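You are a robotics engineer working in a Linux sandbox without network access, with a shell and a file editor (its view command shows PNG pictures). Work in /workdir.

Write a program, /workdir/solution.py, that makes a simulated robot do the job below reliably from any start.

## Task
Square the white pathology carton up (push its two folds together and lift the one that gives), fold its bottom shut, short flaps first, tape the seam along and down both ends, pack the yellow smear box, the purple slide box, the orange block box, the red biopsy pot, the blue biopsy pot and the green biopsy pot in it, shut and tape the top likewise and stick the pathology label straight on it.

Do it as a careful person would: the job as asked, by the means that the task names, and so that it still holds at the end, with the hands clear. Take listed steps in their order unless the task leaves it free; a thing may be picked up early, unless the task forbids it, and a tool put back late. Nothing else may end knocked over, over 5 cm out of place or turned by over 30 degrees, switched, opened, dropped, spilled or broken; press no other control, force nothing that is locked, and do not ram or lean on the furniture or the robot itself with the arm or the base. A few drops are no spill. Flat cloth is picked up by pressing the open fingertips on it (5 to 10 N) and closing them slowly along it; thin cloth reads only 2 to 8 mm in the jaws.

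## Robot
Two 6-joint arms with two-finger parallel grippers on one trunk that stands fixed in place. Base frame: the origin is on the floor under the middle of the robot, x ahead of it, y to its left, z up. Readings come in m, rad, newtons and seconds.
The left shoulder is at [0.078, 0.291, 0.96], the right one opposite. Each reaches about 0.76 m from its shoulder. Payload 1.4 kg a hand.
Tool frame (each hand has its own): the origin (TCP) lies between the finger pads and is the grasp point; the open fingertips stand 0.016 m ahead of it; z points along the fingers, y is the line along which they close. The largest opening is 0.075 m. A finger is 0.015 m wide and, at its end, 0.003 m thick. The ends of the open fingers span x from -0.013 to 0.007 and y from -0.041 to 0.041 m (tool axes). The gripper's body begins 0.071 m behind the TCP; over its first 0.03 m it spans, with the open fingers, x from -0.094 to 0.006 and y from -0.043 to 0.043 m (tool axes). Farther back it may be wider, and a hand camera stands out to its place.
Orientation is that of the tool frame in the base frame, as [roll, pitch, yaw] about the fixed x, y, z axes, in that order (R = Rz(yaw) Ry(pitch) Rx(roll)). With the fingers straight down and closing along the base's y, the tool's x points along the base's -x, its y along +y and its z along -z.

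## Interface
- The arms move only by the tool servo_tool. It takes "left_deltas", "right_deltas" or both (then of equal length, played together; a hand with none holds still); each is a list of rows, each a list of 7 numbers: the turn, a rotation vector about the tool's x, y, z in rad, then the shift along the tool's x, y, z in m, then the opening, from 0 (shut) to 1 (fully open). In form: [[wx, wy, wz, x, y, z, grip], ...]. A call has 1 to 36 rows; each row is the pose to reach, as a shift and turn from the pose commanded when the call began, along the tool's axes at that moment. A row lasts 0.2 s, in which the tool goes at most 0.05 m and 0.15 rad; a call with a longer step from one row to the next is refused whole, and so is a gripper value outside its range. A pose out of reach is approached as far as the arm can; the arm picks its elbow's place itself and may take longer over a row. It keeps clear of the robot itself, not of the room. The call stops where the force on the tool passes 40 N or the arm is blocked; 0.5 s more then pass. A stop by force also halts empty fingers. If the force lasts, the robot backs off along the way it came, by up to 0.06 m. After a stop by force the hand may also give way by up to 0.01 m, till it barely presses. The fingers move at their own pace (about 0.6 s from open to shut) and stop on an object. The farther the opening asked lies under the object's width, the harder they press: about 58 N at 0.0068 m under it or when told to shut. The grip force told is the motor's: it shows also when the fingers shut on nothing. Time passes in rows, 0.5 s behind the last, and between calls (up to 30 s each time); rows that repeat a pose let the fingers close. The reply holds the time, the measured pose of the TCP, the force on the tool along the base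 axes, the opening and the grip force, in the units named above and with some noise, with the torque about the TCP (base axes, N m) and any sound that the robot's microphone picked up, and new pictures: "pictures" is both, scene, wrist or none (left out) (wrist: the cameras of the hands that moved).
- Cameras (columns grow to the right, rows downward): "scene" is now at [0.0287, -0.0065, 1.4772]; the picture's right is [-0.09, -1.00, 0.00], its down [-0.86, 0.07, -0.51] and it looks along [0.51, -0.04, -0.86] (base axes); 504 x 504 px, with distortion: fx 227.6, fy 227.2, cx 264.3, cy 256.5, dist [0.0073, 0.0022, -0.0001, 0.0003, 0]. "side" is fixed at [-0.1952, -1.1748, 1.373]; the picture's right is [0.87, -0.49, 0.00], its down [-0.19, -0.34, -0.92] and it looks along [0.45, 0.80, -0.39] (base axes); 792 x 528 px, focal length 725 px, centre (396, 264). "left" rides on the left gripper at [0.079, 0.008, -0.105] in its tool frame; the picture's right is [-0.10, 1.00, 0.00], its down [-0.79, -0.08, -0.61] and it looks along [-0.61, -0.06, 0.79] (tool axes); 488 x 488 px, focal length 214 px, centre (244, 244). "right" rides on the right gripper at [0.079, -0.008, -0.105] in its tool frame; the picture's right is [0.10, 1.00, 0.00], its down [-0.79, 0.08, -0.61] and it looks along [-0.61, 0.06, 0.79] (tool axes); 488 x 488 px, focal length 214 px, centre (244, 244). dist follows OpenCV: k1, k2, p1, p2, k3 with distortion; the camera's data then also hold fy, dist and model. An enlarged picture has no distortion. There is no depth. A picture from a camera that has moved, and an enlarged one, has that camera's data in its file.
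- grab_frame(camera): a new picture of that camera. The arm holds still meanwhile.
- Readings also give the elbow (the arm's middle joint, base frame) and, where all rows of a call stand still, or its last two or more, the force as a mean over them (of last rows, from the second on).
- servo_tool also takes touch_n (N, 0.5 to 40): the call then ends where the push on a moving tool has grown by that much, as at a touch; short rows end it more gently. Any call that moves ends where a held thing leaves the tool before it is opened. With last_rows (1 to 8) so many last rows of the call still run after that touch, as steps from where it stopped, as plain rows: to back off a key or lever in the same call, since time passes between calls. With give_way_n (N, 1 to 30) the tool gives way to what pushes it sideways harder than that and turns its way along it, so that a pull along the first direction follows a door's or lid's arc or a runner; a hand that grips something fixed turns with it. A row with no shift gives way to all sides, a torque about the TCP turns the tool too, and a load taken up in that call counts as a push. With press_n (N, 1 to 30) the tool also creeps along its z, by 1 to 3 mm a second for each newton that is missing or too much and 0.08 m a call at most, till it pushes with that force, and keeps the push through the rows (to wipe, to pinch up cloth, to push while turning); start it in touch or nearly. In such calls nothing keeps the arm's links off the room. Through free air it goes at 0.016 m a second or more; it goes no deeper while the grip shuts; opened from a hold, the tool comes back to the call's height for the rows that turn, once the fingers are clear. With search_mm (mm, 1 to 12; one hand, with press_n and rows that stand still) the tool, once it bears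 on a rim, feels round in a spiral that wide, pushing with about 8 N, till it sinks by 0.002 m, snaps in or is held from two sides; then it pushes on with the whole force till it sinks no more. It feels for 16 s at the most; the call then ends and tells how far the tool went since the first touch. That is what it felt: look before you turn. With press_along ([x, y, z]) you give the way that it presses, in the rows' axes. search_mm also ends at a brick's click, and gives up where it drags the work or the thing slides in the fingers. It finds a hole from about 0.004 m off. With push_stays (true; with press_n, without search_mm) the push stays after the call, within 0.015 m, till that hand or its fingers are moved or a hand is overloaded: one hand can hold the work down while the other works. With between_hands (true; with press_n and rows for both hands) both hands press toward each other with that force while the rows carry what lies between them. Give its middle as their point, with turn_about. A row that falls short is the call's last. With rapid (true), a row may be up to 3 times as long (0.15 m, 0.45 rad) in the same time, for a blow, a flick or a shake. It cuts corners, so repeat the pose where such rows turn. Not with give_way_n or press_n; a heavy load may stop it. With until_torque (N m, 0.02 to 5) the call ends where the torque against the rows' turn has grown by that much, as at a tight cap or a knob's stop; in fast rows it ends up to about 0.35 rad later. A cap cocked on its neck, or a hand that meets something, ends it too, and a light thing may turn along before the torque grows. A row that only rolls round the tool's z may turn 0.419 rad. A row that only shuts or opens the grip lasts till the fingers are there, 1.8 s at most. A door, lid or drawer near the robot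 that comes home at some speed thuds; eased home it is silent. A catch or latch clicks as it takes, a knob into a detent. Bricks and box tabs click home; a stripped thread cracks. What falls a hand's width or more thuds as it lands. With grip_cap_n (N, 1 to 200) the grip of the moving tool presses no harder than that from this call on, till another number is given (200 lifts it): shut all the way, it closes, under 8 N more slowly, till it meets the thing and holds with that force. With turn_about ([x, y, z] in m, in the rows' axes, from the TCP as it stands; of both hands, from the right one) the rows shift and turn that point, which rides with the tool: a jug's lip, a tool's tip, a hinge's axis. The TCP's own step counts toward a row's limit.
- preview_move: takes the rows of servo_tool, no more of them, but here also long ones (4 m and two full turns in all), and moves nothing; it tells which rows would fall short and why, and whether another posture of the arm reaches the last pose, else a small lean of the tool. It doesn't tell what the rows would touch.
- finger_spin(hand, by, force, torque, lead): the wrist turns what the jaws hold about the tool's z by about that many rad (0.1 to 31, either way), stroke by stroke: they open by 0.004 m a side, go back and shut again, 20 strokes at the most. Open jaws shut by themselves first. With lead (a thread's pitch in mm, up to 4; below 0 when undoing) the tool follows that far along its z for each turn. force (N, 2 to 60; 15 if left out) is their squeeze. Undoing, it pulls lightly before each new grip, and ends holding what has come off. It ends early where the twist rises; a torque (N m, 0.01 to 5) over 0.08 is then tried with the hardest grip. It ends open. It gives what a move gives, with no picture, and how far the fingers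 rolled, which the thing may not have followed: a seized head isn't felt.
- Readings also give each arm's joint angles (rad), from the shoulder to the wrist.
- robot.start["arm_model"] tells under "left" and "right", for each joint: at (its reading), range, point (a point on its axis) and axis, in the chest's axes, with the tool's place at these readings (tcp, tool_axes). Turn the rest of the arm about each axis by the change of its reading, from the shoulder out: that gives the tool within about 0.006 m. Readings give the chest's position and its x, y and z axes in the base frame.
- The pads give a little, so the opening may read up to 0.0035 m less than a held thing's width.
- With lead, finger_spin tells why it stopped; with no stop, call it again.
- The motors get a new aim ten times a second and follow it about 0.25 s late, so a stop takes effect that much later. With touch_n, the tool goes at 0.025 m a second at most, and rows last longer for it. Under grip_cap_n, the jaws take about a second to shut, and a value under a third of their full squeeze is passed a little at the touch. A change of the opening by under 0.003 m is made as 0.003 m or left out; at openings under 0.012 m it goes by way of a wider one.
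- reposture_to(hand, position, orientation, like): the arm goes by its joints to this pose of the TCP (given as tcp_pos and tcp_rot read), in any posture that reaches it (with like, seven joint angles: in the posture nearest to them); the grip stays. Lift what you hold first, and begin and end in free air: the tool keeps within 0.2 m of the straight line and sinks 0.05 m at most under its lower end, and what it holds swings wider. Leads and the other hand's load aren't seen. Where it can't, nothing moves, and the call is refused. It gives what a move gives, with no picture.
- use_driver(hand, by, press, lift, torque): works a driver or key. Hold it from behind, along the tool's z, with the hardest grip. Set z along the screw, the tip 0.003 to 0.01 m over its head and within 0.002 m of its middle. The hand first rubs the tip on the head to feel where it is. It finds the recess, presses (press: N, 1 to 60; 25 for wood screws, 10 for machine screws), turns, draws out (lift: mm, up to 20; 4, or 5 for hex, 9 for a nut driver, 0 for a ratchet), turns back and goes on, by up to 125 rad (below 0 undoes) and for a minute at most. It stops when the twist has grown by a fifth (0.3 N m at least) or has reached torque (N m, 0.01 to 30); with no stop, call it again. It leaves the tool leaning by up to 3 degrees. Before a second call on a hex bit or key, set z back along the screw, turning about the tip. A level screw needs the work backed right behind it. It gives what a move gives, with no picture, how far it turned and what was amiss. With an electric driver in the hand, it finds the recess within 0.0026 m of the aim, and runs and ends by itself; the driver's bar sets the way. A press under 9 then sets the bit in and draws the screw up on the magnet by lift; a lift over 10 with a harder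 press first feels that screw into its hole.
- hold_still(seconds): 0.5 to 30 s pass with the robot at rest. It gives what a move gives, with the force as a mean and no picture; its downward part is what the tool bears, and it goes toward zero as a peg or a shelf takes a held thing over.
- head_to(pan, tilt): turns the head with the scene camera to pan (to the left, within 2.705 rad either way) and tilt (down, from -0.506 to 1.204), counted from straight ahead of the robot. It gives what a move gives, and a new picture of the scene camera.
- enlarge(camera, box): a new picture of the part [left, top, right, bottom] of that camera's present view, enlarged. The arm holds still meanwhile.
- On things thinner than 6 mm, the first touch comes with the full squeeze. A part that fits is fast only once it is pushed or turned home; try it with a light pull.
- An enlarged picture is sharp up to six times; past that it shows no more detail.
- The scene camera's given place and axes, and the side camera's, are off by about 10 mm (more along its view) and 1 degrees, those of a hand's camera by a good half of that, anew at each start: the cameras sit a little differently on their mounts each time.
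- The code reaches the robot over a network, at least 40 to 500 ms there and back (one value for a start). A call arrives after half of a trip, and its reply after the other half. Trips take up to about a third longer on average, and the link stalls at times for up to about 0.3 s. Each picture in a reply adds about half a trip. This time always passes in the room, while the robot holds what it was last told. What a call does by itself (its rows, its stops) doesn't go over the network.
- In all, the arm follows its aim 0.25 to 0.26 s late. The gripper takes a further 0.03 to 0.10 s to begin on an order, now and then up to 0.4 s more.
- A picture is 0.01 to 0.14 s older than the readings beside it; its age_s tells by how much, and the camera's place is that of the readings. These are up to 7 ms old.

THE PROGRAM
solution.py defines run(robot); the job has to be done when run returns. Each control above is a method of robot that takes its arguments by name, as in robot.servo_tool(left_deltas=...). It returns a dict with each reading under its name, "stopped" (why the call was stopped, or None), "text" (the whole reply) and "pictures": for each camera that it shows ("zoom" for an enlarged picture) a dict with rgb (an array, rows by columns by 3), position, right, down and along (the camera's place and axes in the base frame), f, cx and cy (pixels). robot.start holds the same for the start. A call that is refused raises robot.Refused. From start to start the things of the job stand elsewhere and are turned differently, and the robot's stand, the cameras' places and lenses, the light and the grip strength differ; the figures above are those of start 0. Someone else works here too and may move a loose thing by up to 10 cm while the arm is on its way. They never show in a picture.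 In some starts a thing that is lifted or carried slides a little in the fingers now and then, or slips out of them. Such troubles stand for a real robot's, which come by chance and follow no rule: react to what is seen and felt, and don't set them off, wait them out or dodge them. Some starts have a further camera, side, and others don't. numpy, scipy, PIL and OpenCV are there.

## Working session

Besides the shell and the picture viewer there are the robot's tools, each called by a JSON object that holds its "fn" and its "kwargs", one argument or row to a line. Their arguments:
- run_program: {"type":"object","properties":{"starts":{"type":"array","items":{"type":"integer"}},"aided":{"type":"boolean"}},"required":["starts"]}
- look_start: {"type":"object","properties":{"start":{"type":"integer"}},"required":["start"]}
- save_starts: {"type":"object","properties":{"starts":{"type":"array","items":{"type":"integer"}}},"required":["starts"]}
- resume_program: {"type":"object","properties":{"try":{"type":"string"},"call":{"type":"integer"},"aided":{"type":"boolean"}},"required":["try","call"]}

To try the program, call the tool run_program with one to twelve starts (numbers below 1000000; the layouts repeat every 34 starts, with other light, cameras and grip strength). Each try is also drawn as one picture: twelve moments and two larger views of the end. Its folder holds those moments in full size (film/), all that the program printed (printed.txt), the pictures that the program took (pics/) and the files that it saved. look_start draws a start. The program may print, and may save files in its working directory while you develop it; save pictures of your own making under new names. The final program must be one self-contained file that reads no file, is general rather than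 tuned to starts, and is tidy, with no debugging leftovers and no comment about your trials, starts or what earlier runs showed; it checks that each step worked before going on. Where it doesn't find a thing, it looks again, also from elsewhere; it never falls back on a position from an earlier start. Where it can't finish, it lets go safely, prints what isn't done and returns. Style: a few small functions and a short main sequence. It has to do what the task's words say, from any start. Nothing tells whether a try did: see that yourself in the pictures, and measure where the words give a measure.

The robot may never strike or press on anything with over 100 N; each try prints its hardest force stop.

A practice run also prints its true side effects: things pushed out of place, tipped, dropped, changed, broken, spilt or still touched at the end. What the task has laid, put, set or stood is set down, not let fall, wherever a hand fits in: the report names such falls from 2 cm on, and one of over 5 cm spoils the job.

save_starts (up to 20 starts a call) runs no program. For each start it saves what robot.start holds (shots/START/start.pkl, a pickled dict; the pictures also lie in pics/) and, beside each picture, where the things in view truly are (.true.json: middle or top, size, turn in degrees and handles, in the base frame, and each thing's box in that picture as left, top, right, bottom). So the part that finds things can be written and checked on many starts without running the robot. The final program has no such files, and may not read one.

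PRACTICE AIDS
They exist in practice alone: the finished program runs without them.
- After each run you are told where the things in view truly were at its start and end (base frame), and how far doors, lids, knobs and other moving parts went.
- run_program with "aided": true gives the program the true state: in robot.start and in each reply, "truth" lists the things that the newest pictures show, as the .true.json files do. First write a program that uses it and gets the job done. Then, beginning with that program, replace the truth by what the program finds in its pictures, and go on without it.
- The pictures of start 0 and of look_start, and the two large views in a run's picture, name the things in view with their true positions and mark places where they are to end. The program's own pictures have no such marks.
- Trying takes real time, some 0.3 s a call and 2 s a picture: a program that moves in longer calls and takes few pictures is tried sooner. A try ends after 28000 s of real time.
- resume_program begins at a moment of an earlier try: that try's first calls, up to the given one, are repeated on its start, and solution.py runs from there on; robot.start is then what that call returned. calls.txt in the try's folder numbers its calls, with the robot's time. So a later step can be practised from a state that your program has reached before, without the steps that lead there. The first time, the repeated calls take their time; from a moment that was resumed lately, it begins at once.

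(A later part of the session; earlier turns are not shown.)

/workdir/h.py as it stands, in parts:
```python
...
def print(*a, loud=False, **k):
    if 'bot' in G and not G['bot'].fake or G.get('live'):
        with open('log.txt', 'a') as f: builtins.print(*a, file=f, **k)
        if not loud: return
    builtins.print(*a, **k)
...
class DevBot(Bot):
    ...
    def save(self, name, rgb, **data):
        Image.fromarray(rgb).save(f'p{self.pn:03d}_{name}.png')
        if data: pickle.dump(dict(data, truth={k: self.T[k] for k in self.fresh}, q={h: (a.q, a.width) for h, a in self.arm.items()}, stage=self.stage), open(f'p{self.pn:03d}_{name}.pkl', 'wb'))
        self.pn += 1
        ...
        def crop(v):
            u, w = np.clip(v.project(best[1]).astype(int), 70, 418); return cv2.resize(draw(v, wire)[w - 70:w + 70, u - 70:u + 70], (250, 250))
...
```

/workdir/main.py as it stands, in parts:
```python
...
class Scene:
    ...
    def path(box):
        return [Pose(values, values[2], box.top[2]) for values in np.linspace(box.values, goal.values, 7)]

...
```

View /tmp/L.png

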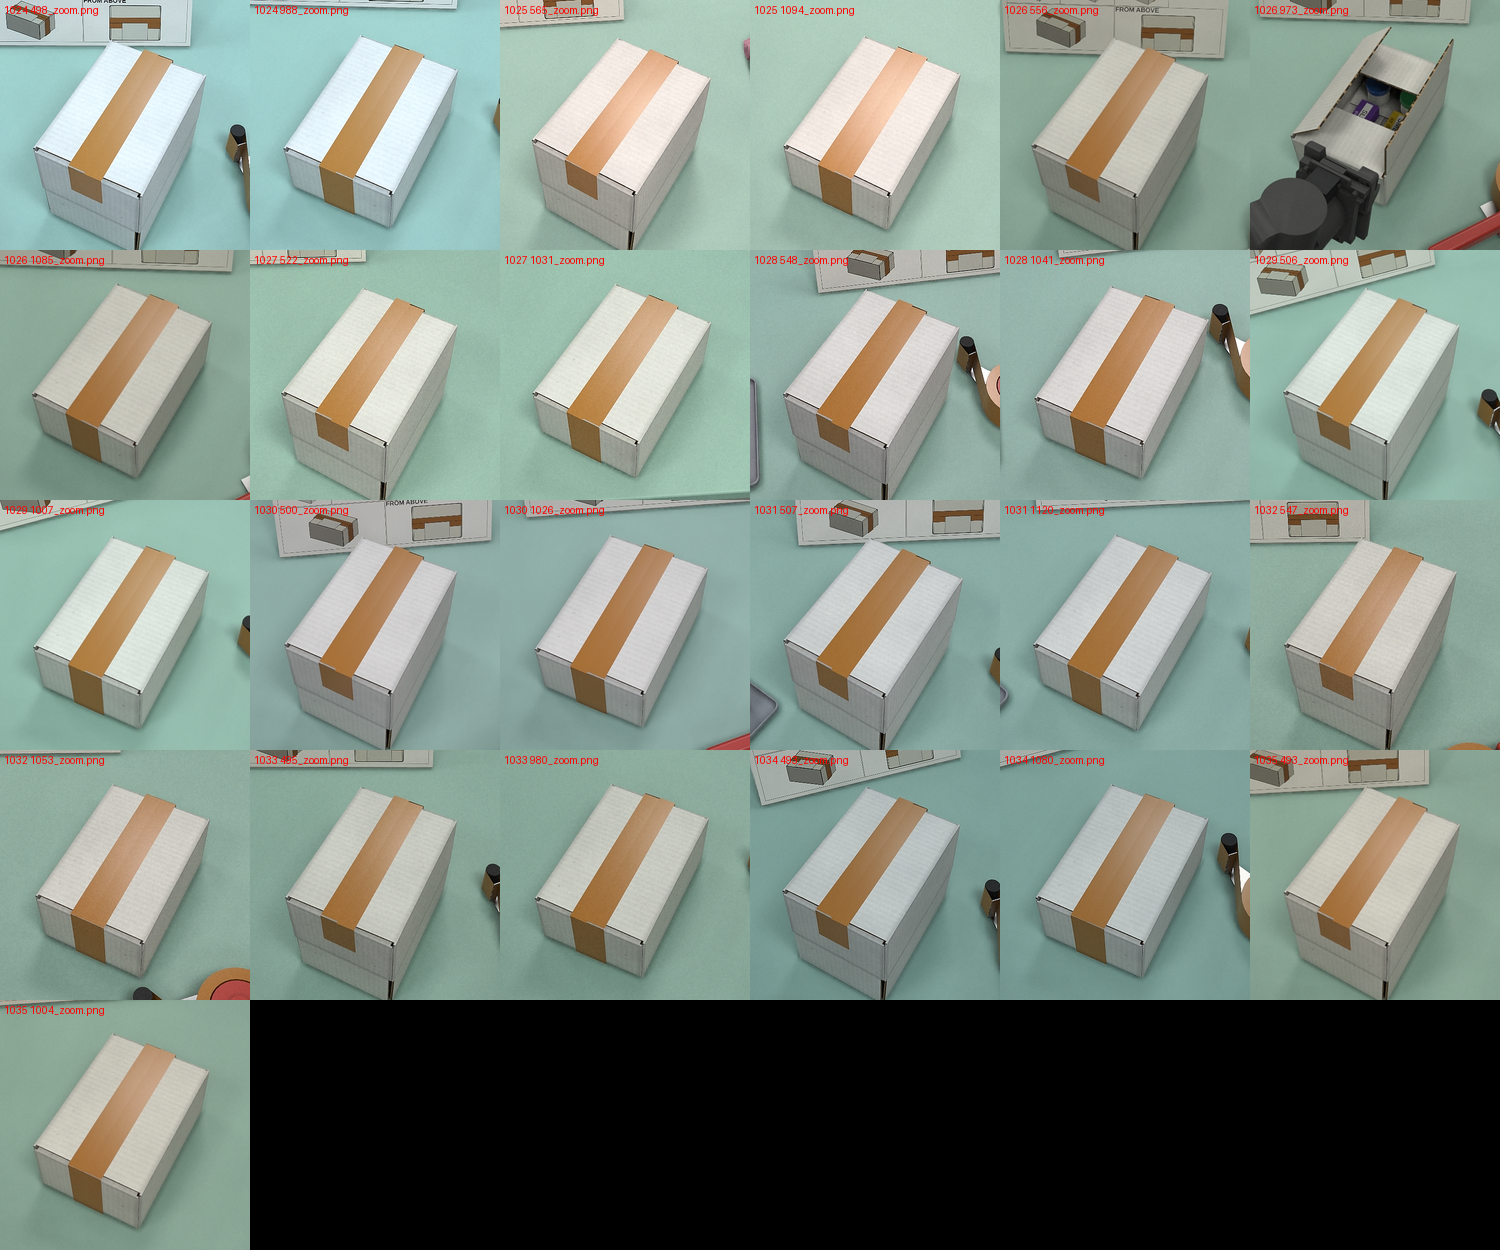

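View /tmp/R.png

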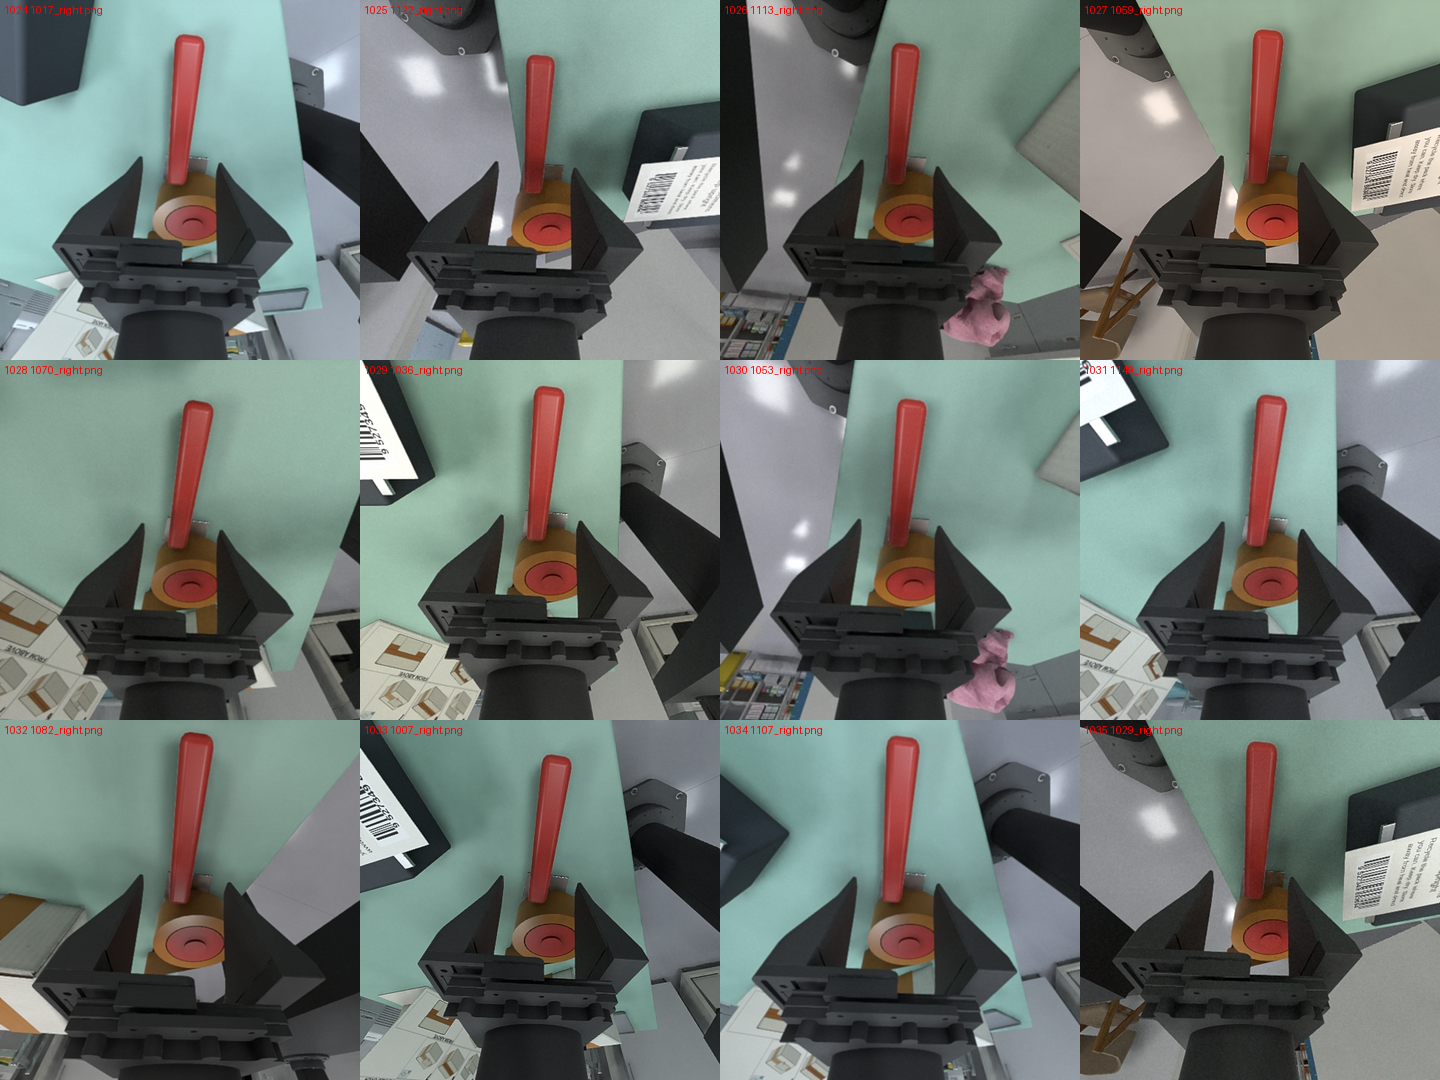

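```bash
cd /workdir && cat src/c_job.py
```

```text
# ---------------------------------------------------------------- the carton

TIP = np.array([-0.0035, 0, 0.016])
FOLDING, CLOSING = Pose((0.425, 0), 20, 0), Pose((0.488, -0.025), 62, 0)
TAPING, LABELLING = Pose((0.486, -0.04), 57, 0), Pose((0.49, 0), 10, 0)


def approach(bot, find, poses, close_up=lambda: None, known=None):
    """Bring hands to the poses (p, R, grip) that belong to a thing, and look again from there until it stays where it is."""
    thing, before = known or find(), None
    for _ in range(5):
        for h, pose in poses(thing).items():
            bot.travel(h, *pose[:3])
        if before is not None and thing.off(before) < 0.025:
            bot.settle(*poses(thing), tries=3)
            return thing
        before, thing = thing, close_up() or find()
    raise Trouble('a thing does not stay in its place')


def put_down(bot, h, p, R, grip):
    """Set what a hand holds down, with the tool at this pose, and let go of it."""
    arm = bot.arm[h]
    arm.tip = np.zeros(3)
    bot.travel(h, p + 0.035 * Z, R, speed=0.15)
    bot.settle(h)
    bot.go(h, p + 0.003 * Z, speed=0.05)
    arm.drop()
    bot.move({h: [(p,), (p, R)]}, rest=0)
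    bot.release(h, grip)
    bot.go(h, p + 0.06 * Z)


def withdraw(bot):
    """Lift what is held, stop pressing, let go, put the held things back (but for the label) and bring the hands aside."""
    for h, arm in sorted(bot.arm.items(), key=lambda item: -item[1].weight):
        arm.restart()
        if not arm.holds(arm.span):
            arm.drop()
        if not len(arm.cargo):
            bot.release(h, arm.grip or min(1, arm.width / 0.075 + 0.25))
        for step in [0.035 * Z] * 4 if arm.weight else [0.004 * Z - 0.02 * arm.R[:, 2]] * 3:
            with contextlib.suppress(NoWay):
                bot.go(h, arm.goal + step, speed=0.08, rest=0)
    bot.park()
    for h, arm in bot.arm.items():
        if arm.weight:
            put_down(bot, h, *arm.source, min(1, (arm.span + 0.025) / 0.075))
    bot.park()


def slide_flat(bot, scene):
    """Press on the flat carton with both hands and slide it to where they can get at its folds."""
    needs = np.vstack([patch(0.1, 0.16), grid([-0.03, 0.015], [0.198, -0.208], [0])])
    goal = scene.spot(Pose((0.42, 0), 5, TABLE), needs, 30, 16)

    def pressing(flat, share=0, z=None, force=0):
        swing, z = np.clip(goal.angle - flat.angle, -45, 45), z or 0.05 + 0.15 * sind(scene.gape)
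        halfway, line = (Pose(flat.top + t * (goal.top - flat.top), swing * (t - 0.5), TABLE) for t in (share / 2, share))
        pitches = {s: np.interp(halfway.at(0, 0.1 * s, 0)[0], [0.28, 0.38, 0.52, 0.62], [-10, 25, 25, 40]) for _, s in ENDS}
        return {h: (line.at(0, 0.1 * s, z), lean(line.U, -s * line.V, pitches[s], 20), 0, -force * Z) for h, s in ENDS}

    for _ in range(5):
        flat = scene.find_flat()
        if scene.gape > 20 or flat.off(goal) < 0.035 and np.diff(scene.lack(np.array([goal.values, flat.values]), needs)) < 0.006:
            return
        bot.use(TIP)
        flat = approach(bot, scene.find_flat, pressing, known=flat)
        beyond = 1 + 0.005 / flat.off(goal)
        bot.both([pressing(flat, 0, 0.009), pressing(flat, 0, 0.009, 6)], speed=0.04)
        bot.both([pressing(flat, share, 0.009, 6) for share in (0.3, 0.7, beyond)], speed=0.05)
        bot.both([pressing(flat, beyond, 0.009), pressing(flat, beyond)], speed=0.08)
        scene.expect_box(Pose(goal.top, flat.angle + np.clip(goal.angle - flat.angle, -45, 45), TABLE))


def swung(flat, a):
    """How far the right fold has moved when the carton is a degrees open."""
    return 0.15 * ((1 - cosd(a)) * flat.V + sind(a) * Z)


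def diagonal(a):
    return np.hypot(0.22 + 0.15 * cosd(a), 0.15 * sind(a))


def touch_folds(bot, scene, height):
    """Set the left fingertips on the table against one fold, and a right fingertip against the other, so high over the table."""
    left, right = bot.arm['left'], bot.arm['right']

    def at_folds(flat, z=0.05):
        frames = {tilt: turn(np.radians(tilt) * flat.U) @ lean(flat.U, flat.V, 20) for tilt in (-38, -32, -26, 16)}
        tilt = max((-38, -32, -26), key=lambda tilt: bot.leeway('left', [(flat.at(0, 0.197, 0.003), frames[tilt])], 0, ['carton']) - tilt / 2500)
        return {'left': (flat.at(0, 0.197, z + 0.003), frames[tilt], 0), 'right': (flat.at(0, -0.198, z) + swung(flat, scene.gape), frames[16], 1)}

    left.tip, right.tip = np.array([0.002, -0.003, 0.016]), np.array([0.002, -0.0375, 0.016])
    flat = approach(bot, scene.find_flat, at_folds)
    bot.both([at_folds(flat, 0.02)])
    bot.settle()
    bot.move({h: [pose, (None, None, None, -3 * Z)] for h, pose in at_folds(flat, 0).items()}, speed=0.03)
    pl, pr = np.r_[left.goal[:2], left.at[2]], np.r_[right.goal[:2], right.at[2] + height]
    for inward in (0.001, 0.005, 0.01, 0.015, 0.021):
        bot.go('right', pr + inward * flat.V, push=NO_PUSH, speed=0.02)
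        for _ in range(2):
            if abs(right.at[2] - pr[2]) > 0.001:
                bot.settle('right', within=0, tries=1)
    bot.go('left', pl - 0.004 * flat.V, speed=0.015)
    bot.move({'left': [(None, None, None, -4 * flat.V - 2 * Z)], 'right': [(None, None, None, 4 * flat.V)]}, speed=0.03)
    dev('say', 'touch', np.linalg.norm(right.at - left.at), right.at[2] - pr[2], left.at[2], pr[2], np.degrees(np.arcsin(left.R[:, 2] @ flat.V)), flat.values, scene.gape)
    return flat


def lift_fold(bot, flat, gape, most):
    """Push the two folds together and lift the right one, with less force as the carton gives. Tells where that fold lay."""
    left, right = bot.arm['left'], bot.arm['right']
    start, excess = right.at - swung(flat, gape), np.linalg.norm(right.at - left.at) - diagonal(gape)
    most = min(most, 0.15 / right.softness(flat.V))
    steps = [(gape + min(0.7 * force, 11), force) for force in np.linspace(8, most, 6)] + [(a, most) for a in (16, 22, 29, 37, 46, 55) if a > gape + 12]

    def gives(a, force):
        p = start + swung(flat, a) - 0.012 * Z * np.clip(a / 45 - 0.2, 0, 1)
        push = force * unit(np.r_[right.at[:2], p[2]] - left.at)
        bot.move({'left': [(None, None, None, push * [1, 1, 0] - 3 * Z)], 'right': [(p, None, None, -push)]}, speed=0.04)
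        slip = diagonal(a) + excess - np.linalg.norm(right.at - left.at) - 0.0007 * (force - 4)
        dev('gape', a, force, slip, right.at - start)
        return -0.02 < slip < 0.018

    if abs(excess) < 0.016 and all(gives(a, min(force, 5.6 / sind(a))) for a, force in steps):
        return start
    bot.move({'left': [(None, None, None, -2 * flat.V - 2 * Z)], 'right': [(None, None, None, 2 * flat.V)]})
    bot.move({'left': [(left.at, None, None, NO_PUSH)], 'right': [(start + swung(flat, gape + 4), None, None, flat.V)]}, speed=0.06)
    bot.move({'left': [(left.goal + 0.01 * flat.V,)], 'right': [(right.goal - 0.02 * flat.V, None, None, NO_PUSH)]}, speed=0.06)
    raise Trouble('the carton does not open')


def square_up(bot, scene):
    """Open the carton and fold it past square, as it springs back."""
    def fold(a, along, down):
        return start + swung(flat, a) - 0.012 * Z, None, None, along * flat.V - down * Z

    slide_flat(bot, scene)
    height, force = ((0.0075, 22), (0.006, 26), (0.009, 26))[bot.tries % 3]
    flat = touch_folds(bot, scene, height)
    scene.pried = True
    start = lift_fold(bot, flat, scene.gape, force)
    angles = [a for a in range(60, 96, 5) if a > scene.gape + 10]
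    bot.move({'left': [(None, None, None, -2 * flat.V - 3 * Z)], 'right': [fold(a, max(2, 10 - a / 10), (a - 47) / 6) for a in angles]}, speed=0.06)
    bot.go('right', *fold(98, 0.5, 10))
    dev('square')
    bot.move({'left': [(None, None, None, NO_PUSH), (bot.arm['left'].goal + 0.03 * flat.V + 0.04 * Z,)]})
    scene.expect_box(flat.moved(0, 0.075).raised(LYING))
    try:
        bot.park('left')
        bot.move({'right': [fold(a, 0, 10) for a in range(100, 121, 5)]}, speed=0.06)
        bot.move({'right': [fold(a, 0, 8) for a in range(125, 141, 5)]}, speed=0.06, rest=30)
        dev('overfolded')
        bot.move({'right': [fold(a, 0, 2) for a in range(140, 84, -5)]}, speed=0.08)
        bot.move({'right': [(fold(a, 0, 0)[0] + way, None, None, NO_PUSH) for a, way in ((85, 0.005 * Z), (75, 0.012 * Z), (85, 0.05 * (Z - flat.V)))]}, speed=0.05)
        bot.park()
        dev('left')
        scene.find_box()
        if abs(scene.skew) > 12:
            raise Trouble('the carton springs back')
    except Trouble:
        scene.gape = 70
        scene.expect_box(flat)
        raise


def overturn(bot, scene, move, goal):
    """Make a move that is to leave the carton at the goal with its open end showing, and see which way up it is then."""
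    before = scene.box, scene.flaps
    try:
        move()
        scene.expect_box(goal)
        bot.park()
    except Trouble as trouble:
        dev('retry', trouble)
        with contextlib.suppress(Trouble):
            withdraw(bot)
    if not scene.shows_box(goal, np.zeros(4)):
        scene.shows_box(*before)
        raise Trouble('the carton has not turned over')


def stand_up(bot, scene, rim):
    """Pinch the upper flap at the lying carton's near end, and stand the carton with that end up."""
    box = scene.spot(FOLDING.raised(rim), np.vstack([STANDING, grid([-0.135], [-0.04, 0.04], [0])]), 15)

    def way(tube, side, pitch, skew, steep):
        def across(U, pitch):
            return frame(sind(pitch) * U - cosd(pitch) * Z, side * np.cross(Z, U))

        def tilted(share, up):
            tall, a = rim - TABLE + 0.068, share * (32 + 8 * steep if rim == UPTURNED else 20)
            p = box.at(0.153 * cosd(a) - tall * sind(a) - 0.0765, 0, TABLE - rim + tall * cosd(a) + 0.153 * sind(a) + up)
            return p, across(box.U, np.interp(share, [0, 1], [40, 38] if steep else [25, 30]))

        R = across(tube.U, pitch)
        p = tube.at(-0.0505, 0, 0) - 0.056 * R[:, 2]
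        low, inward = p - 0.044 * cosd(pitch) * Z, 0.4 * side * max(-side * p[1], 0) * np.array([0, 1, 0])
        poses = [(low - 0.04 * tube.U, R), (low, R), (p, R), (p + 0.11 * Z + inward, R), tilted(1, 0.025), tilted(1, -0.002)]
        return [(p, R @ turn([0, np.radians(skew), 0])) for p, R in poses + [tilted(share, -0.005) for share in (0.7, 0.45, 0.25, 0.05)]]

    def carry():
        scene.find_box()
        holds = [(h, side, pitch, skew, steep) for pitch in (55, 62, 68, 50) for steep in (0, 1) for skew in (0, 20, -20) for h, side in ENDS[::-1]]
        merits = [min(0.008, bot.leeway(h, way(scene.box, *hold), 1, ['carton'])) - k / 5000 for k, (h, *hold) in enumerate(holds)]
        h, *hold = holds[np.argmax(merits)]
        dev('stand', h, hold, max(merits))
        if max(merits) < -0.5:
            raise NoWay('the carton is out of reach')
        arm = bot.arm[h]
        poses = way(approach(bot, scene.find_box, lambda tube: {h: (*way(tube, *hold)[0], 1)}, known=scene.box), *hold)
        bot.move({h: poses[1:3]}, speed=0.06)
        bot.go(h, grip=0, rest=7, grip_cap_n=20)
        bot.move({h: poses[3:5]}, speed=0.12)
        dev('carried')
        bot.move({h: poses[5:6]}, speed=0.04)
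        dev('down')
        bot.release(h, 0.4)
        dev('released')
        bot.move({h: [(*pose, grip) for pose, grip in zip(poses[6:], (0.4, 0.4, 0.6, 0.8))]}, speed=0.06)
        dev('stood')
        bot.go(h, arm.goal - 0.06 * arm.R[:, 2], speed=0.08)

    bot.use(np.zeros(3))
    overturn(bot, scene, carry, box)


def on_flap(hinge, inward, R, a, force, grip=0, radius=0.057):
    """The fingertip's waypoint for pressing a flap to a degrees from upright."""
    along, out = sind(a) * inward + cosd(a) * Z, sind(a) * Z - cosd(a) * inward
    gap = 0.002 + 0.0095 * abs(R[:, 0] @ out) + 0.003 * abs(R[:, 1] @ out)
    return hinge + radius * along + gap * out, R, grip, -force * out


def spread_long_flaps(bot, scene):
    """Bend both long flaps outward at once; while they lean in, the short flaps catch on their edges."""
    def tips(box, u=0.05, z=0.11):
        return {h: (box.at(-s * u, 0.003 * s, z), lean(-s * box.V, box.U, 45, 10 - 10 * s), 0) for h, s in ENDS}

    bot.use(TIP)
    box = approach(bot, scene.find_box, tips)
    bot.both([tips(box, 0.05, 0.05), tips(box, 0.097, 0.048)], speed=0.05, rest=8)
    dev('spread')
    bot.both([tips(box, 0.055, 0.05), tips(box, 0.055, 0.13)], speed=0.1)


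def plough(bot, scene, h, side):
    """Push a short flap in, with the other hand behind the carton."""
    other = HANDS[h == 'left']

    def ready(box):
        n = -side * box.V
        R = lean(-n, box.U, 53, 15) if other == 'left' else lean(-n, box.U, np.interp(box.top[2], [UPRIGHT, UPTURNED], [22, 35]), 20) @ yawed(180)
        return {other: (box.at(0, -0.149 * side, -0.04), R, 1),
                h: (box.at(0.012, 0.1865 * side, 0.035), lean(n, box.U, 2.5 * side - 7.5, 25), 0)}

    bot.use(TIP)
    box = approach(bot, scene.find_box, ready)
    U, n, R = box.U, -side * box.V, bot.arm[h].R
    hinge, stop = box.at(0.012, 0.1115 * side, 0), box.at(0, -0.119 * side, -0.04)
    bot.go(other, stop, speed=0.1)
    bot.settle()
    way = [(hinge - 0.045 * n + 0.033 * Z,), (hinge - 0.015 * n + 0.033 * Z, R, 0, 2.5 * n - 3 * Z), (hinge + 0.02 * n + 0.033 * Z,)]
    way += [on_flap(hinge, n, R, 60, 4.5)] + [on_flap(hinge, n, lean(n, U, 0, 20), a, 4.5) for a in (75, 90)]
    bot.move({h: way, other: [(stop, None, 1, -f * n) for f in (0, 2, 2, 1.5, 0.5, 0)]}, speed=0.04)
    dev('ploughed')
    bot.move({h: [on_flap(hinge, n, lean(n, U, 0, 20), a, 0) for a in (70, 50)] + [(hinge + 0.11 * Z - 0.03 * n, lean(n, U, 20, 30))],
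              other: [(stop,), (stop,), (stop + 0.04 * n + 0.03 * Z,)]}, speed=0.1)
    scene.expect_flap(LEFT if side > 0 else RIGHT, 45)


def fold_short_flaps(bot, scene):
    """Plough each short flap in, then fold both far past square, as they spring back."""
    def pressed(box, a, force, up=0):
        pitch = np.interp(a, [110, 135, 160], [38, 32, 19])
        return {h: on_flap(box.at(0.012, 0.1115 * s, up), -s * box.V, lean(-s * box.V, box.U, pitch, 17), a, force, radius=0.06) for h, s in ENDS}

    shift_box(bot, scene, FOLDING, 0.05, 15)
    for (h, side), flap in zip(ENDS[::-1], (RIGHT, LEFT)):
        if scene.flaps[flap] < 25:
            plough(bot, scene, h, side)
            scene.find_box(flap)
        if scene.flaps[flap] < 15:
            spread_long_flaps(bot, scene)
            raise Trouble('a short flap does not go in')
    bot.use(TIP)
    box = approach(bot, scene.find_box, lambda box: pressed(box, 30, 0, 0.03), known=scene.box)
    bot.both([pressed(box, 45, 0), pressed(box, 70, 4)] + [pressed(box, a, a / 24) for a in (90, 105, 120, 135)], speed=0.05, rest=2)
    dev('overfolded')
    bot.both([pressed(box, a, 0) for a in (110, 90, 75)] + [pressed(box, 75, 0, 0.085)], speed=0.1)
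    for flap in (LEFT, RIGHT):
        scene.expect_flap(flap, 85)
    bot.park()
    scene.find_box(LEFT, RIGHT)
    if min(scene.flaps[[LEFT, RIGHT]]) < 60:
        raise Trouble('the short flaps do not stay down')


def pinched(box, side, a, back=0, down=0):
    """The left hand's waypoint for holding a long flap by its left end, folded to a degrees."""
    along = cosd(a) * Z - side * sind(a) * box.U
    R = turn(np.radians(10) * (a / 84) ** 3 * box.U) @ frame(-cosd(20) * box.V - sind(20) * along, -along)
    return box.at(0.0765 * side, 0.086, 0) + 0.045 * along - back * R[:, 2], R, None, -down * Z


def pinch(bot, scene, h, pose):
    """Close a hand's fingertips on a flap; pose gives the waypoint for a carton and a distance back along the fingers."""
    bot.arm[h].tip = TIP
    box = approach(bot, scene.find_box, lambda box: {h: (*pose(box, 0.06)[:2], 0.5)})
    bot.move({h: [pose(box, 0)]}, speed=0.08)
    bot.go(h, grip=0, rest=6, grip_cap_n=30)
    return box


def let_go(bot, h):
    arm = bot.arm[h]
    bot.release(h, 0.4)
    bot.go(h, arm.goal - 0.06 * arm.R[:, 2])


def shift_box(bot, scene, place, within=0.025, swing=0, avoid=()):
    """Slide the carton to a place: by a long flap, in as many pinches as the hands need, or between the hands once it is taped."""
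    def held(box, end, side, pitch, back=0):
        a = max(scene.flaps[FAR if side > 0 else NEAR], 0)
        along, out = cosd(a) * Z - side * sind(a) * box.U, end * box.V
        R = frame(-cosd(pitch) * out - sind(pitch) * along, sind(pitch) * out - cosd(pitch) * along)
        return box.at(0.0765 * side, (0.045 if pitch > 30 else 0.086) * end, 0) + 0.048 * along - back * R[:, 2], R

    def path(box):
        return [Pose(values, values[2], box.top[2]) for values in np.linspace(box.values, goal.values, 7)]

    def merit(h, *hold):
        poses = [held(scene.box, *hold, 0.06)] + [held(box, *hold) for box in path(scene.box)]
        count = next((k for k, pose in enumerate(poses) if bot.leeway(h, [pose], 0.5, ['carton']) < 0.002), len(poses))
        return count - 1 if count < len(poses) or bot.arm[h].reaches(held(goal, *hold, 0.06)) else count - 1.5

    goal = scene.spot(place.raised(scene.box.top[2]), swing=swing, avoid=avoid)
    for _ in range(5):
        if scene.find_box(FAR, NEAR).off(goal) < within:
            return
        if scene.taped:
            slide_clasped(bot, scene, goal)
            continue
        bot.park()
        bot.use(TIP)
        pitches = (20, 10, 28) if min(scene.flaps[[FAR, NEAR]]) > 25 else (48, 33, 65, 85)
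        ways = [(h, end, side * end, pitch) for pitch in pitches for side in (1, -1) for h, end in ENDS]
        count, _, (h, *hold) = max((merit(*way), -k, way) for k, way in enumerate(ways))
        dev('way', count, h, hold)
        if count < 2:
            break
        stops = path(pinch(bot, scene, h, lambda box, back: held(box, *hold, back)))[1:int(count)]
        bot.move({h: [held(box, *hold) for box in stops]}, speed=0.06, spin=0.35)
        scene.expect_box(stops[-1], 0, scene.flaps)
        let_go(bot, h)
    raise Trouble('the carton cannot be slid to its place')


def press_short_flaps(bot, box):
    """Press both short flaps down with the open right fingers, which go in beyond the middle to miss the near flap's edge."""
    arm, box = bot.arm['right'], box.moved(0, (0, 0.005, -0.005)[bot.tries % 3])
    arm.tip = TIP
    bot.travel('right', box.at(-0.012, 0, 0.1), lean(box.U, box.V, 36), 1)
    bot.go('right', box.at(0.02, 0, 0.035))
    bot.settle('right')
    bot.move({'right': [(box.at(0.02, 0, -0.018),), (box.at(-0.012, 0, -0.018),)]}, speed=0.05)
    dev('peek', 'pressed', box.top, 0.4)
    if arm.at[2] > box.top[2] + 0.004:
        raise Trouble('the short flaps do not go down')


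def fold_long_flap(bot, scene, side):
    """Fold a long flap with a pinch; for the first, the right fingers keep the short flaps out of its way."""
    flap = FAR if side > 0 else NEAR
    start, first = max(scene.flaps[flap], 0), max(scene.flaps[[FAR, NEAR]]) < 20
    bot.park('right')
    box = pinch(bot, scene, 'left', lambda box, back: pinched(box, side, start, back))
    if first:
        press_short_flaps(bot, box)
    with contextlib.suppress(Stopped):
        bot.move({'left': [pinched(box, side, a, 0, 4) for a in np.linspace(start, 45, 4)[1:]]}, speed=0.05, spin=0.4)
    if first:
        bot.move({'right': [(box.at(-0.015, 0, 0.1),), (box.at(-0.06, -0.06, 0.13),)]})
    with contextlib.suppress(Stopped):
        bot.move({'left': [pinched(box, side, a, 0, 6) for a in (60, 72, 84)]}, spin=0.4, rest=40)
    dev('84')
    bot.move({'left': [pinched(box, side, a) for a in (65, 45)]}, spin=0.4)
    let_go(bot, 'left')
    scene.expect_flap(flap, 43)


def fold_long_flaps(bot, scene):
    shift_box(bot, scene, CLOSING, 0.025 + 0.02 * (max(scene.flaps[[FAR, NEAR]]) > 25))
    for side, flap in ((1, FAR), (-1, NEAR)):
        if scene.flaps[flap] < 35:
            fold_long_flap(bot, scene, side)
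    bot.park()
    scene.find_box(FAR, NEAR)
    if min(scene.flaps[[FAR, NEAR]]) < 35:
        raise Trouble('the long flaps do not stay down')


def hold_shut(bot, scene):
    """Press both long flaps shut with the open left fingers, one on each."""
    arm = bot.arm['left']

    def over(box, z, grip=1, force=0, share=1):
        middle = 0.038 * (sind(scene.flaps[NEAR]) - sind(scene.flaps[FAR]))
        return box.at(share * middle, 0.06, z), lean(-box.V, box.U, 38), grip, -force * Z

    arm.tip = TIP
    for _ in range(3):
        box = approach(bot, lambda: scene.find_box(FAR, NEAR), lambda box: {'left': over(box, 0.08)})
        bot.move({'left': [over(box, 0.066)]}, speed=0.04)
        bot.settle('left', within=0.001)
        bot.move({'left': [over(box, 0.04), over(box, 0.025, 0.9, 6, 0.5), over(box, 0.01, 0.7, 18, 0)]}, speed=0.04, rest=3)
        scene.expect_box(box, 0, SHUT)
        dev('held')
        box = scene.find_box(FAR, NEAR)
        if min(scene.flaps[[FAR, NEAR]]) > 75:
            return box
        bot.move({'left': [(None, None, None, NO_PUSH), (arm.goal + 0.1 * Z,)]}, speed=0.06)
        scene.expect_box(box, 0, [43, 88] * 2)
    raise Trouble('the long flaps do not shut')


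def clasped(p, angle, share=0, gap=0, force=5):
    """Waypoints for a finger pad of each hand on the carton's two ends; share is how far the hands have turned for carrying it."""
    U, V, _ = yawed(angle).T
    pitches, tilt = 15 + (1 - share) * np.array([25, 42]), 28 + 4 * share
    return {h: (p + s * (0.113 + gap) * V, frame(cosd(tilt) * (sind(a) * U - cosd(a) * Z) - s * sind(tilt) * V, -cosd(a) * U - sind(a) * Z),
                1, -s * force * V) for (h, s), a in zip(ENDS, pitches)}


def clasp_place(bot, box):
    """The middle between the hands on the shut carton; it lies farther from the edge when they have slipped off before."""
    return box.moved(0.004 * min(bot.tries, 2) - 0.057, 0, -0.015)


def clasp(bot, scene):
    """Take the shut carton between the hands by the near top corners of its ends. Gives the middle between them."""
    bot.park()
    for h, s in ENDS:
        bot.arm[h].tip = np.array([-0.003, s * 0.0375, 0.016])
    box = approach(bot, scene.find_box, lambda box: clasped(box.at(-0.075, 0, -0.002), box.angle, 0, 0.018))
    grip = clasp_place(bot, box)
    bot.both([clasped(grip.top, box.angle, 0, 0.012, 0)], speed=0.06)
    bot.settle()
    carry_clasped(bot, [clasped(grip.top, box.angle, 0, -0.003, 0), clasped(grip.top, box.angle)], 0.03)
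    dev('squeezed')
    return grip


def carry_clasped(bot, steps, speed=0.05):
    bot.both(steps, speed=speed)
    dev('say', 'clasp', np.linalg.norm(bot.arm['left'].at - bot.arm['right'].at))
    if np.linalg.norm(bot.arm['left'].at - bot.arm['right'].at) < 0.2:
        raise Trouble('the carton is not between the hands')


def unclasp(bot, p, angle, share):
    bot.both([clasped(p + up * Z, angle, share * part, gap, 0) for up, part, gap in ((0, 1, 0), (0, 1, 0.02), (0.05, 0.5, 0.03))], speed=0.08)


def tip_over(bot, scene):
    """Lift the carton by its near side, and let it down on its far side."""
    tube = scene.spot(Pose((0.4865, 0), 8, LYING), patch(0.15, 0.113))
    edge, width = tube.moved(-0.1265, 0).raised(TABLE), 0.0765 + (tube.top - clasp_place(bot, tube).top) @ tube.U

    def corner(a):
        return edge.at(0.162 * sind(a) - width * cosd(a), 0, 0.162 * cosd(a) + width * sind(a))

    def carry():
        grip = clasp(bot, scene)
        lift = [clasped(np.r_[(grip.top + (corner(54) - grip.top) * t)[:2], corner(min(54 * t, 40))[2] + 0.012],
                        grip.angle + (edge.angle - grip.angle) * t, t) for t in np.linspace(0, 1, 7)[1:]]
        carry_clasped(bot, lift[:2])
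        carry_clasped(bot, lift[2:])
        dev('hanging')
        bot.both([clasped(corner(a), edge.angle, 1) for a in range(54, 91, 9)], speed=0.05)
        dev('tipped')
        unclasp(bot, corner(90), edge.angle, 1)

    scene.deep = UPRIGHT - TABLE
    overturn(bot, scene, carry, tube)
    scene.taped = False


def slide_clasped(bot, scene, box):
    grip, goal = clasp(bot, scene), clasp_place(bot, box)
    carry_clasped(bot, [clasped(np.r_[values[:2], goal.top[2]], values[2]) for values in np.linspace(grip.values, goal.values, 6)[1:]])
    dev('turned')
    scene.expect_box(box, 0, SHUT)
    unclasp(bot, goal.top, goal.angle, 0)
    bot.park()


def turn_box(bot, scene):
    """Slide the shut carton round to where the right hand can lay the label along it, clear of the tape gun's own place."""
    shift_box(bot, scene, LABELLING, 0.035, avoid=gun_blocks(scene.home).values())
```

```bash
cd /workdir && cat > around.py <<'E'
"""contact sheet of the zooms of a run between two picture numbers"""
import sys,glob,os
from PIL import Image, ImageDraw
num=lambda f:int(os.path.basename(f).split('_')[0])
items=[]
for spec in sys.argv[2:]:
    run,a,b=spec.split(':')
    d=glob.glob(f'runs/{run.split("_")[0]}_start{run.split("_")[1]}')[0]
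    items+=[(d[-4:],f) for f in sorted(glob.glob(d+'/pics/*.png'),key=num) if int(a)<=num(f)<=int(b) and 'scene' not in f]
s=int(sys.argv[1]); cols=1500//s
o=Image.new('RGB',(s*cols,s*((len(items)+cols-1)//cols)))
for k,(n,f) in enumerate(items):
    im=Image.open(f).convert('RGB').resize((s,s),Image.LANCZOS); ImageDraw.Draw(im).text((4,4),n+' '+str(num(f)),fill=(255,0,0))
    o.paste(im,(k%cols*s,k//cols*s))
o.save('/tmp/m.png'); print(len(items),o.size)
E
python around.py 187 127_1032:880:975 127_1035:835:925 127_1034:850:1000
```

```text
44 (1496, 1122)
```

View /tmp/m.png

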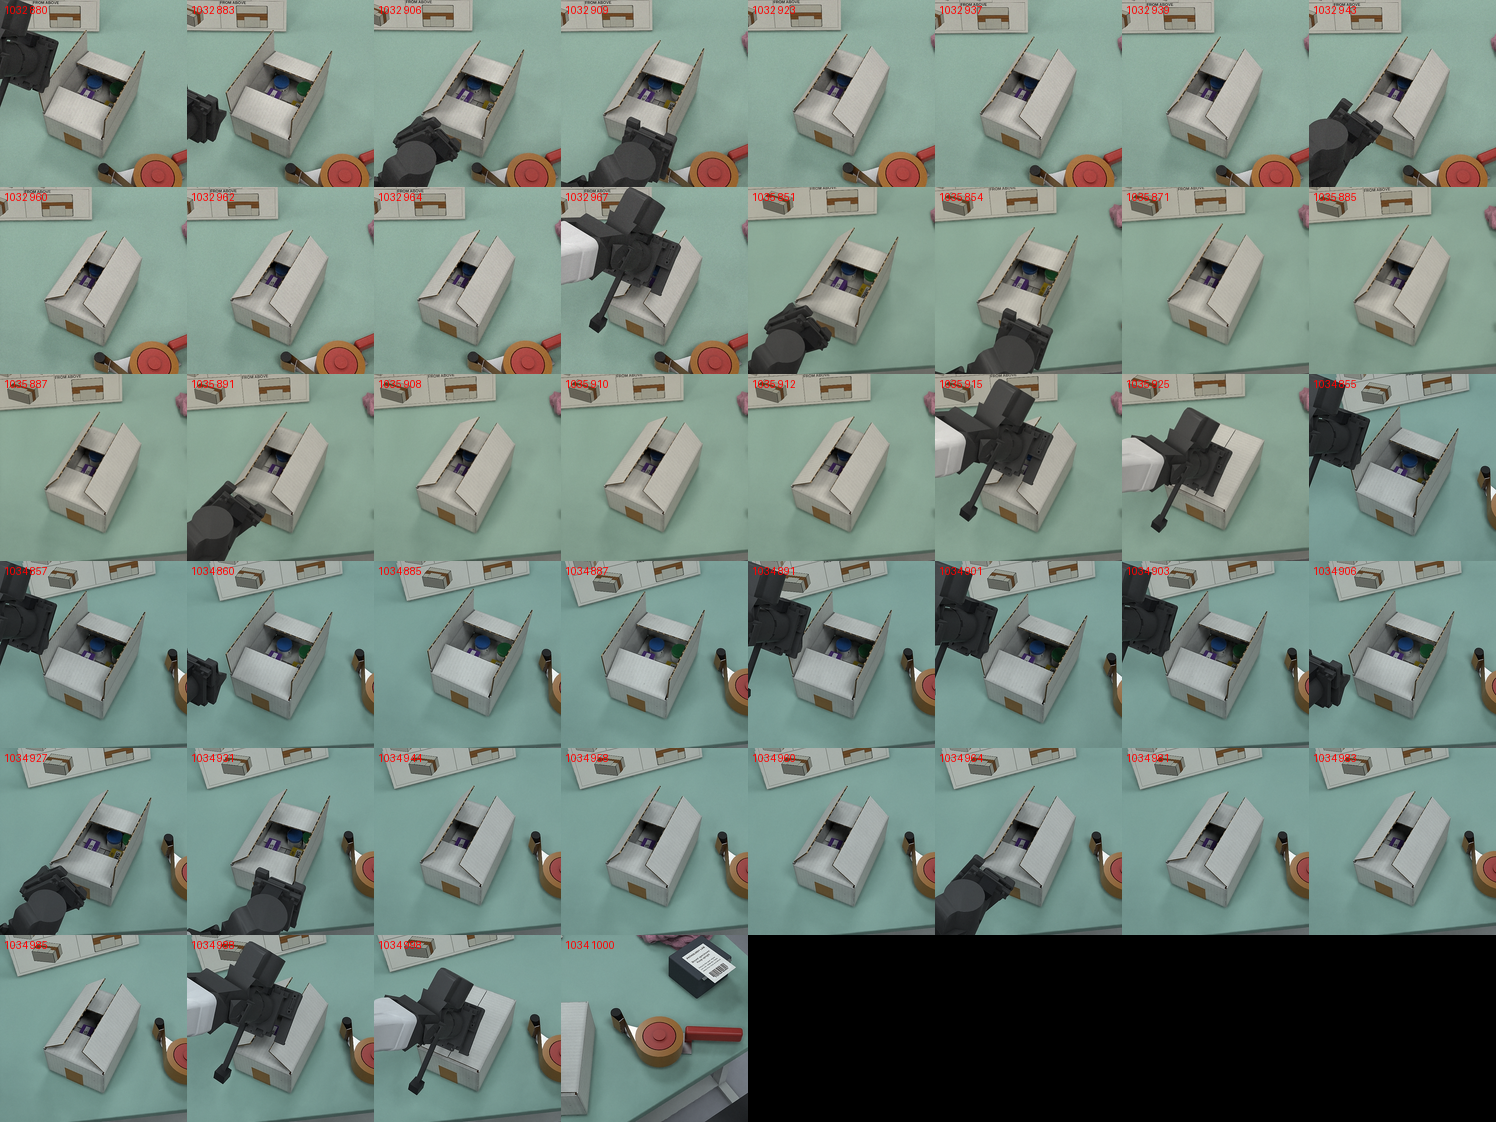

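```bash
cd /workdir && python - <<'E'
from PIL import Image
a=Image.open('runs/127_start1026/pics/556_zoom.png').convert('RGB').crop((0,0,420,180)).resize((1260,540),Image.LANCZOS)
a.save('/tmp/m.png')
E
grep -n "def label_wire" -A12 src/b_scene.py; grep -n "def find_stuck_label" -A22 src/b_scene.py; grep -n "def sight_label" -A32 src/b_scene.py
```

```text
142:def label_wire(values):
143-    """The label, whose free end points against U, and its feeder."""
144-    label, feeder = rectangle((0, 0, 0), (0.057, 0, 0), (0, 0.038, 0)), cuboid(rectangle((0.029, 0, -0.0015), (0.054, 0, 0), (0, 0.0585, 0)), 0.072)
145-    sides = outline(*feeder[1:]).reshape(4, 4, 2, 3)[:, 1:3].reshape(-1, 2, 3)
146-    return placed(values, TABLE + 0.075, np.vstack([outline(label), outline(feeder[0])[:3], sides]), np.vstack([[label], feeder]))
147-
148-
149-def hued(rgb, hue, within=14, least=0.42):
150-    h, s, v = np.moveaxis(cv2.cvtColor(rgb.reshape(1, -1, 3) / 255, cv2.COLOR_RGB2HSV).reshape(rgb.shape), -1, 0)
151-    return (np.abs(wrap(h - hue)) < within) & (s > least) & (v > 0.18)
152-
153-
154-def tinted(rgb, hue, least):
518:    def find_stuck_label(self):
519-        """The label on the carton. Its edges count twice over the tape, where they are plainest."""
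520-        box = self.find_box()
521-        guess = box.moved(-0.034, 0, 0.0025, 90)
522-
523-        def wire(values):
524-            whole, on_tape = (outline(rectangle((0, half - 0.038, 0), (0.057, 0, 0), (0, half, 0))) for half in (0.038, 0.01))
525-            return placed(values, guess.top[2], np.vstack([whole, on_tape[[0, 1, 3]]]))
526-
527-        values = self.locate('stuck label', wire, 0.25, guess.values, lambda view: [], 0.65)
528-        return Pose(values, values[2], guess.top[2])
529-
530-    def expect_label(self, label):
531-        self.label, self.bot.things['feeder'] = label, label.moved(0.015, 0).block(0.07, 0.06, -0.075, 0)
532-        return label
533-
534-    def item_patches(self, view, name, size):
535-        """The places where a wide picture shows a thing's colour."""
536-        hue, top = ITEMS[name][0], TRAY + self.sizes[name][2]
537-        mask = tinted(self.plan(view, top), hue, 0.2) & self.near
538-        return self.patches(mask & (distance(self.GRID + top * Z, self.gun.moved(0.09, 0.016).block(0.155, 0.063, -1, 1)) > 0.02), size)
539-
540-    def find_item(self, name):
496:    def sight_label(self, tip, along, slope):
497-        """By how much the label in the hand is shifted and turned from hanging straight from the tip at this slope; nought if it is not seen."""
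498-        axes = frame(cosd(slope) * along - sind(slope) * Z, np.cross(Z, along))
499-        side = np.array([(0.038, up, ahead) for ahead, up in ((-0.015, -0.0015), (0.023, 0.002), (0.061, 0.002), (0.099, 0))])
500-        rim = outline(np.vstack([side, side[::-1] * [-1, 1, 1]]))
501-
502-        def wire(values):
503-            return tip + values[:3] + rim @ (turn(values[3:]) @ axes).T, NO_PANELS
504-
505-        view = self.look(tip + 0.04 * axes[:, 2], 0.3)
506-        fits = [fit(wire, np.r_[shift, 0, 0, 0], [0.006] * 3 + [0.05] * 3, [view], (14, 9, 6, 4, 3)) for shift in grid(*[[-0.007, 0, 0.007]] * 2, [0])]
507-        values, seen, found = max(fits, key=lambda result: result[2].sum())
508-        dev('fit', 'held', view, wire, values, seen, found)
509-        return values.reshape(2, 3) * (found.sum() > 0.7 * (seen.sum() + 4))
510-
511-    def shows_label(self):
512-        """Whether the label lies on its feeder."""
513-        view, points = self.look(self.label.top, 0.3), self.label.spread(patch(0.04, 0.03))
514-        white = view.sample(view.rgb, view.project(points))[view.shows(points)].min(-1) > 110
515-        dev('say', 'white', white.sum(), len(white))
516-        return white.sum() > 0.4 * (len(white) + 4)
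517-
518-    def find_stuck_label(self):
519-        """The label on the carton. Its edges count twice over the tape, where they are plainest."""
520-        box = self.find_box()
521-        guess = box.moved(-0.034, 0, 0.0025, 90)
522-
523-        def wire(values):
524-            whole, on_tape = (outline(rectangle((0, half - 0.038, 0), (0.057, 0, 0), (0, half, 0))) for half in (0.038, 0.01))
525-            return placed(values, guess.top[2], np.vstack([whole, on_tape[[0, 1, 3]]]))
526-
527-        values = self.locate('stuck label', wire, 0.25, guess.values, lambda view: [], 0.65)
528-        return Pose(values, values[2], guess.top[2])
```

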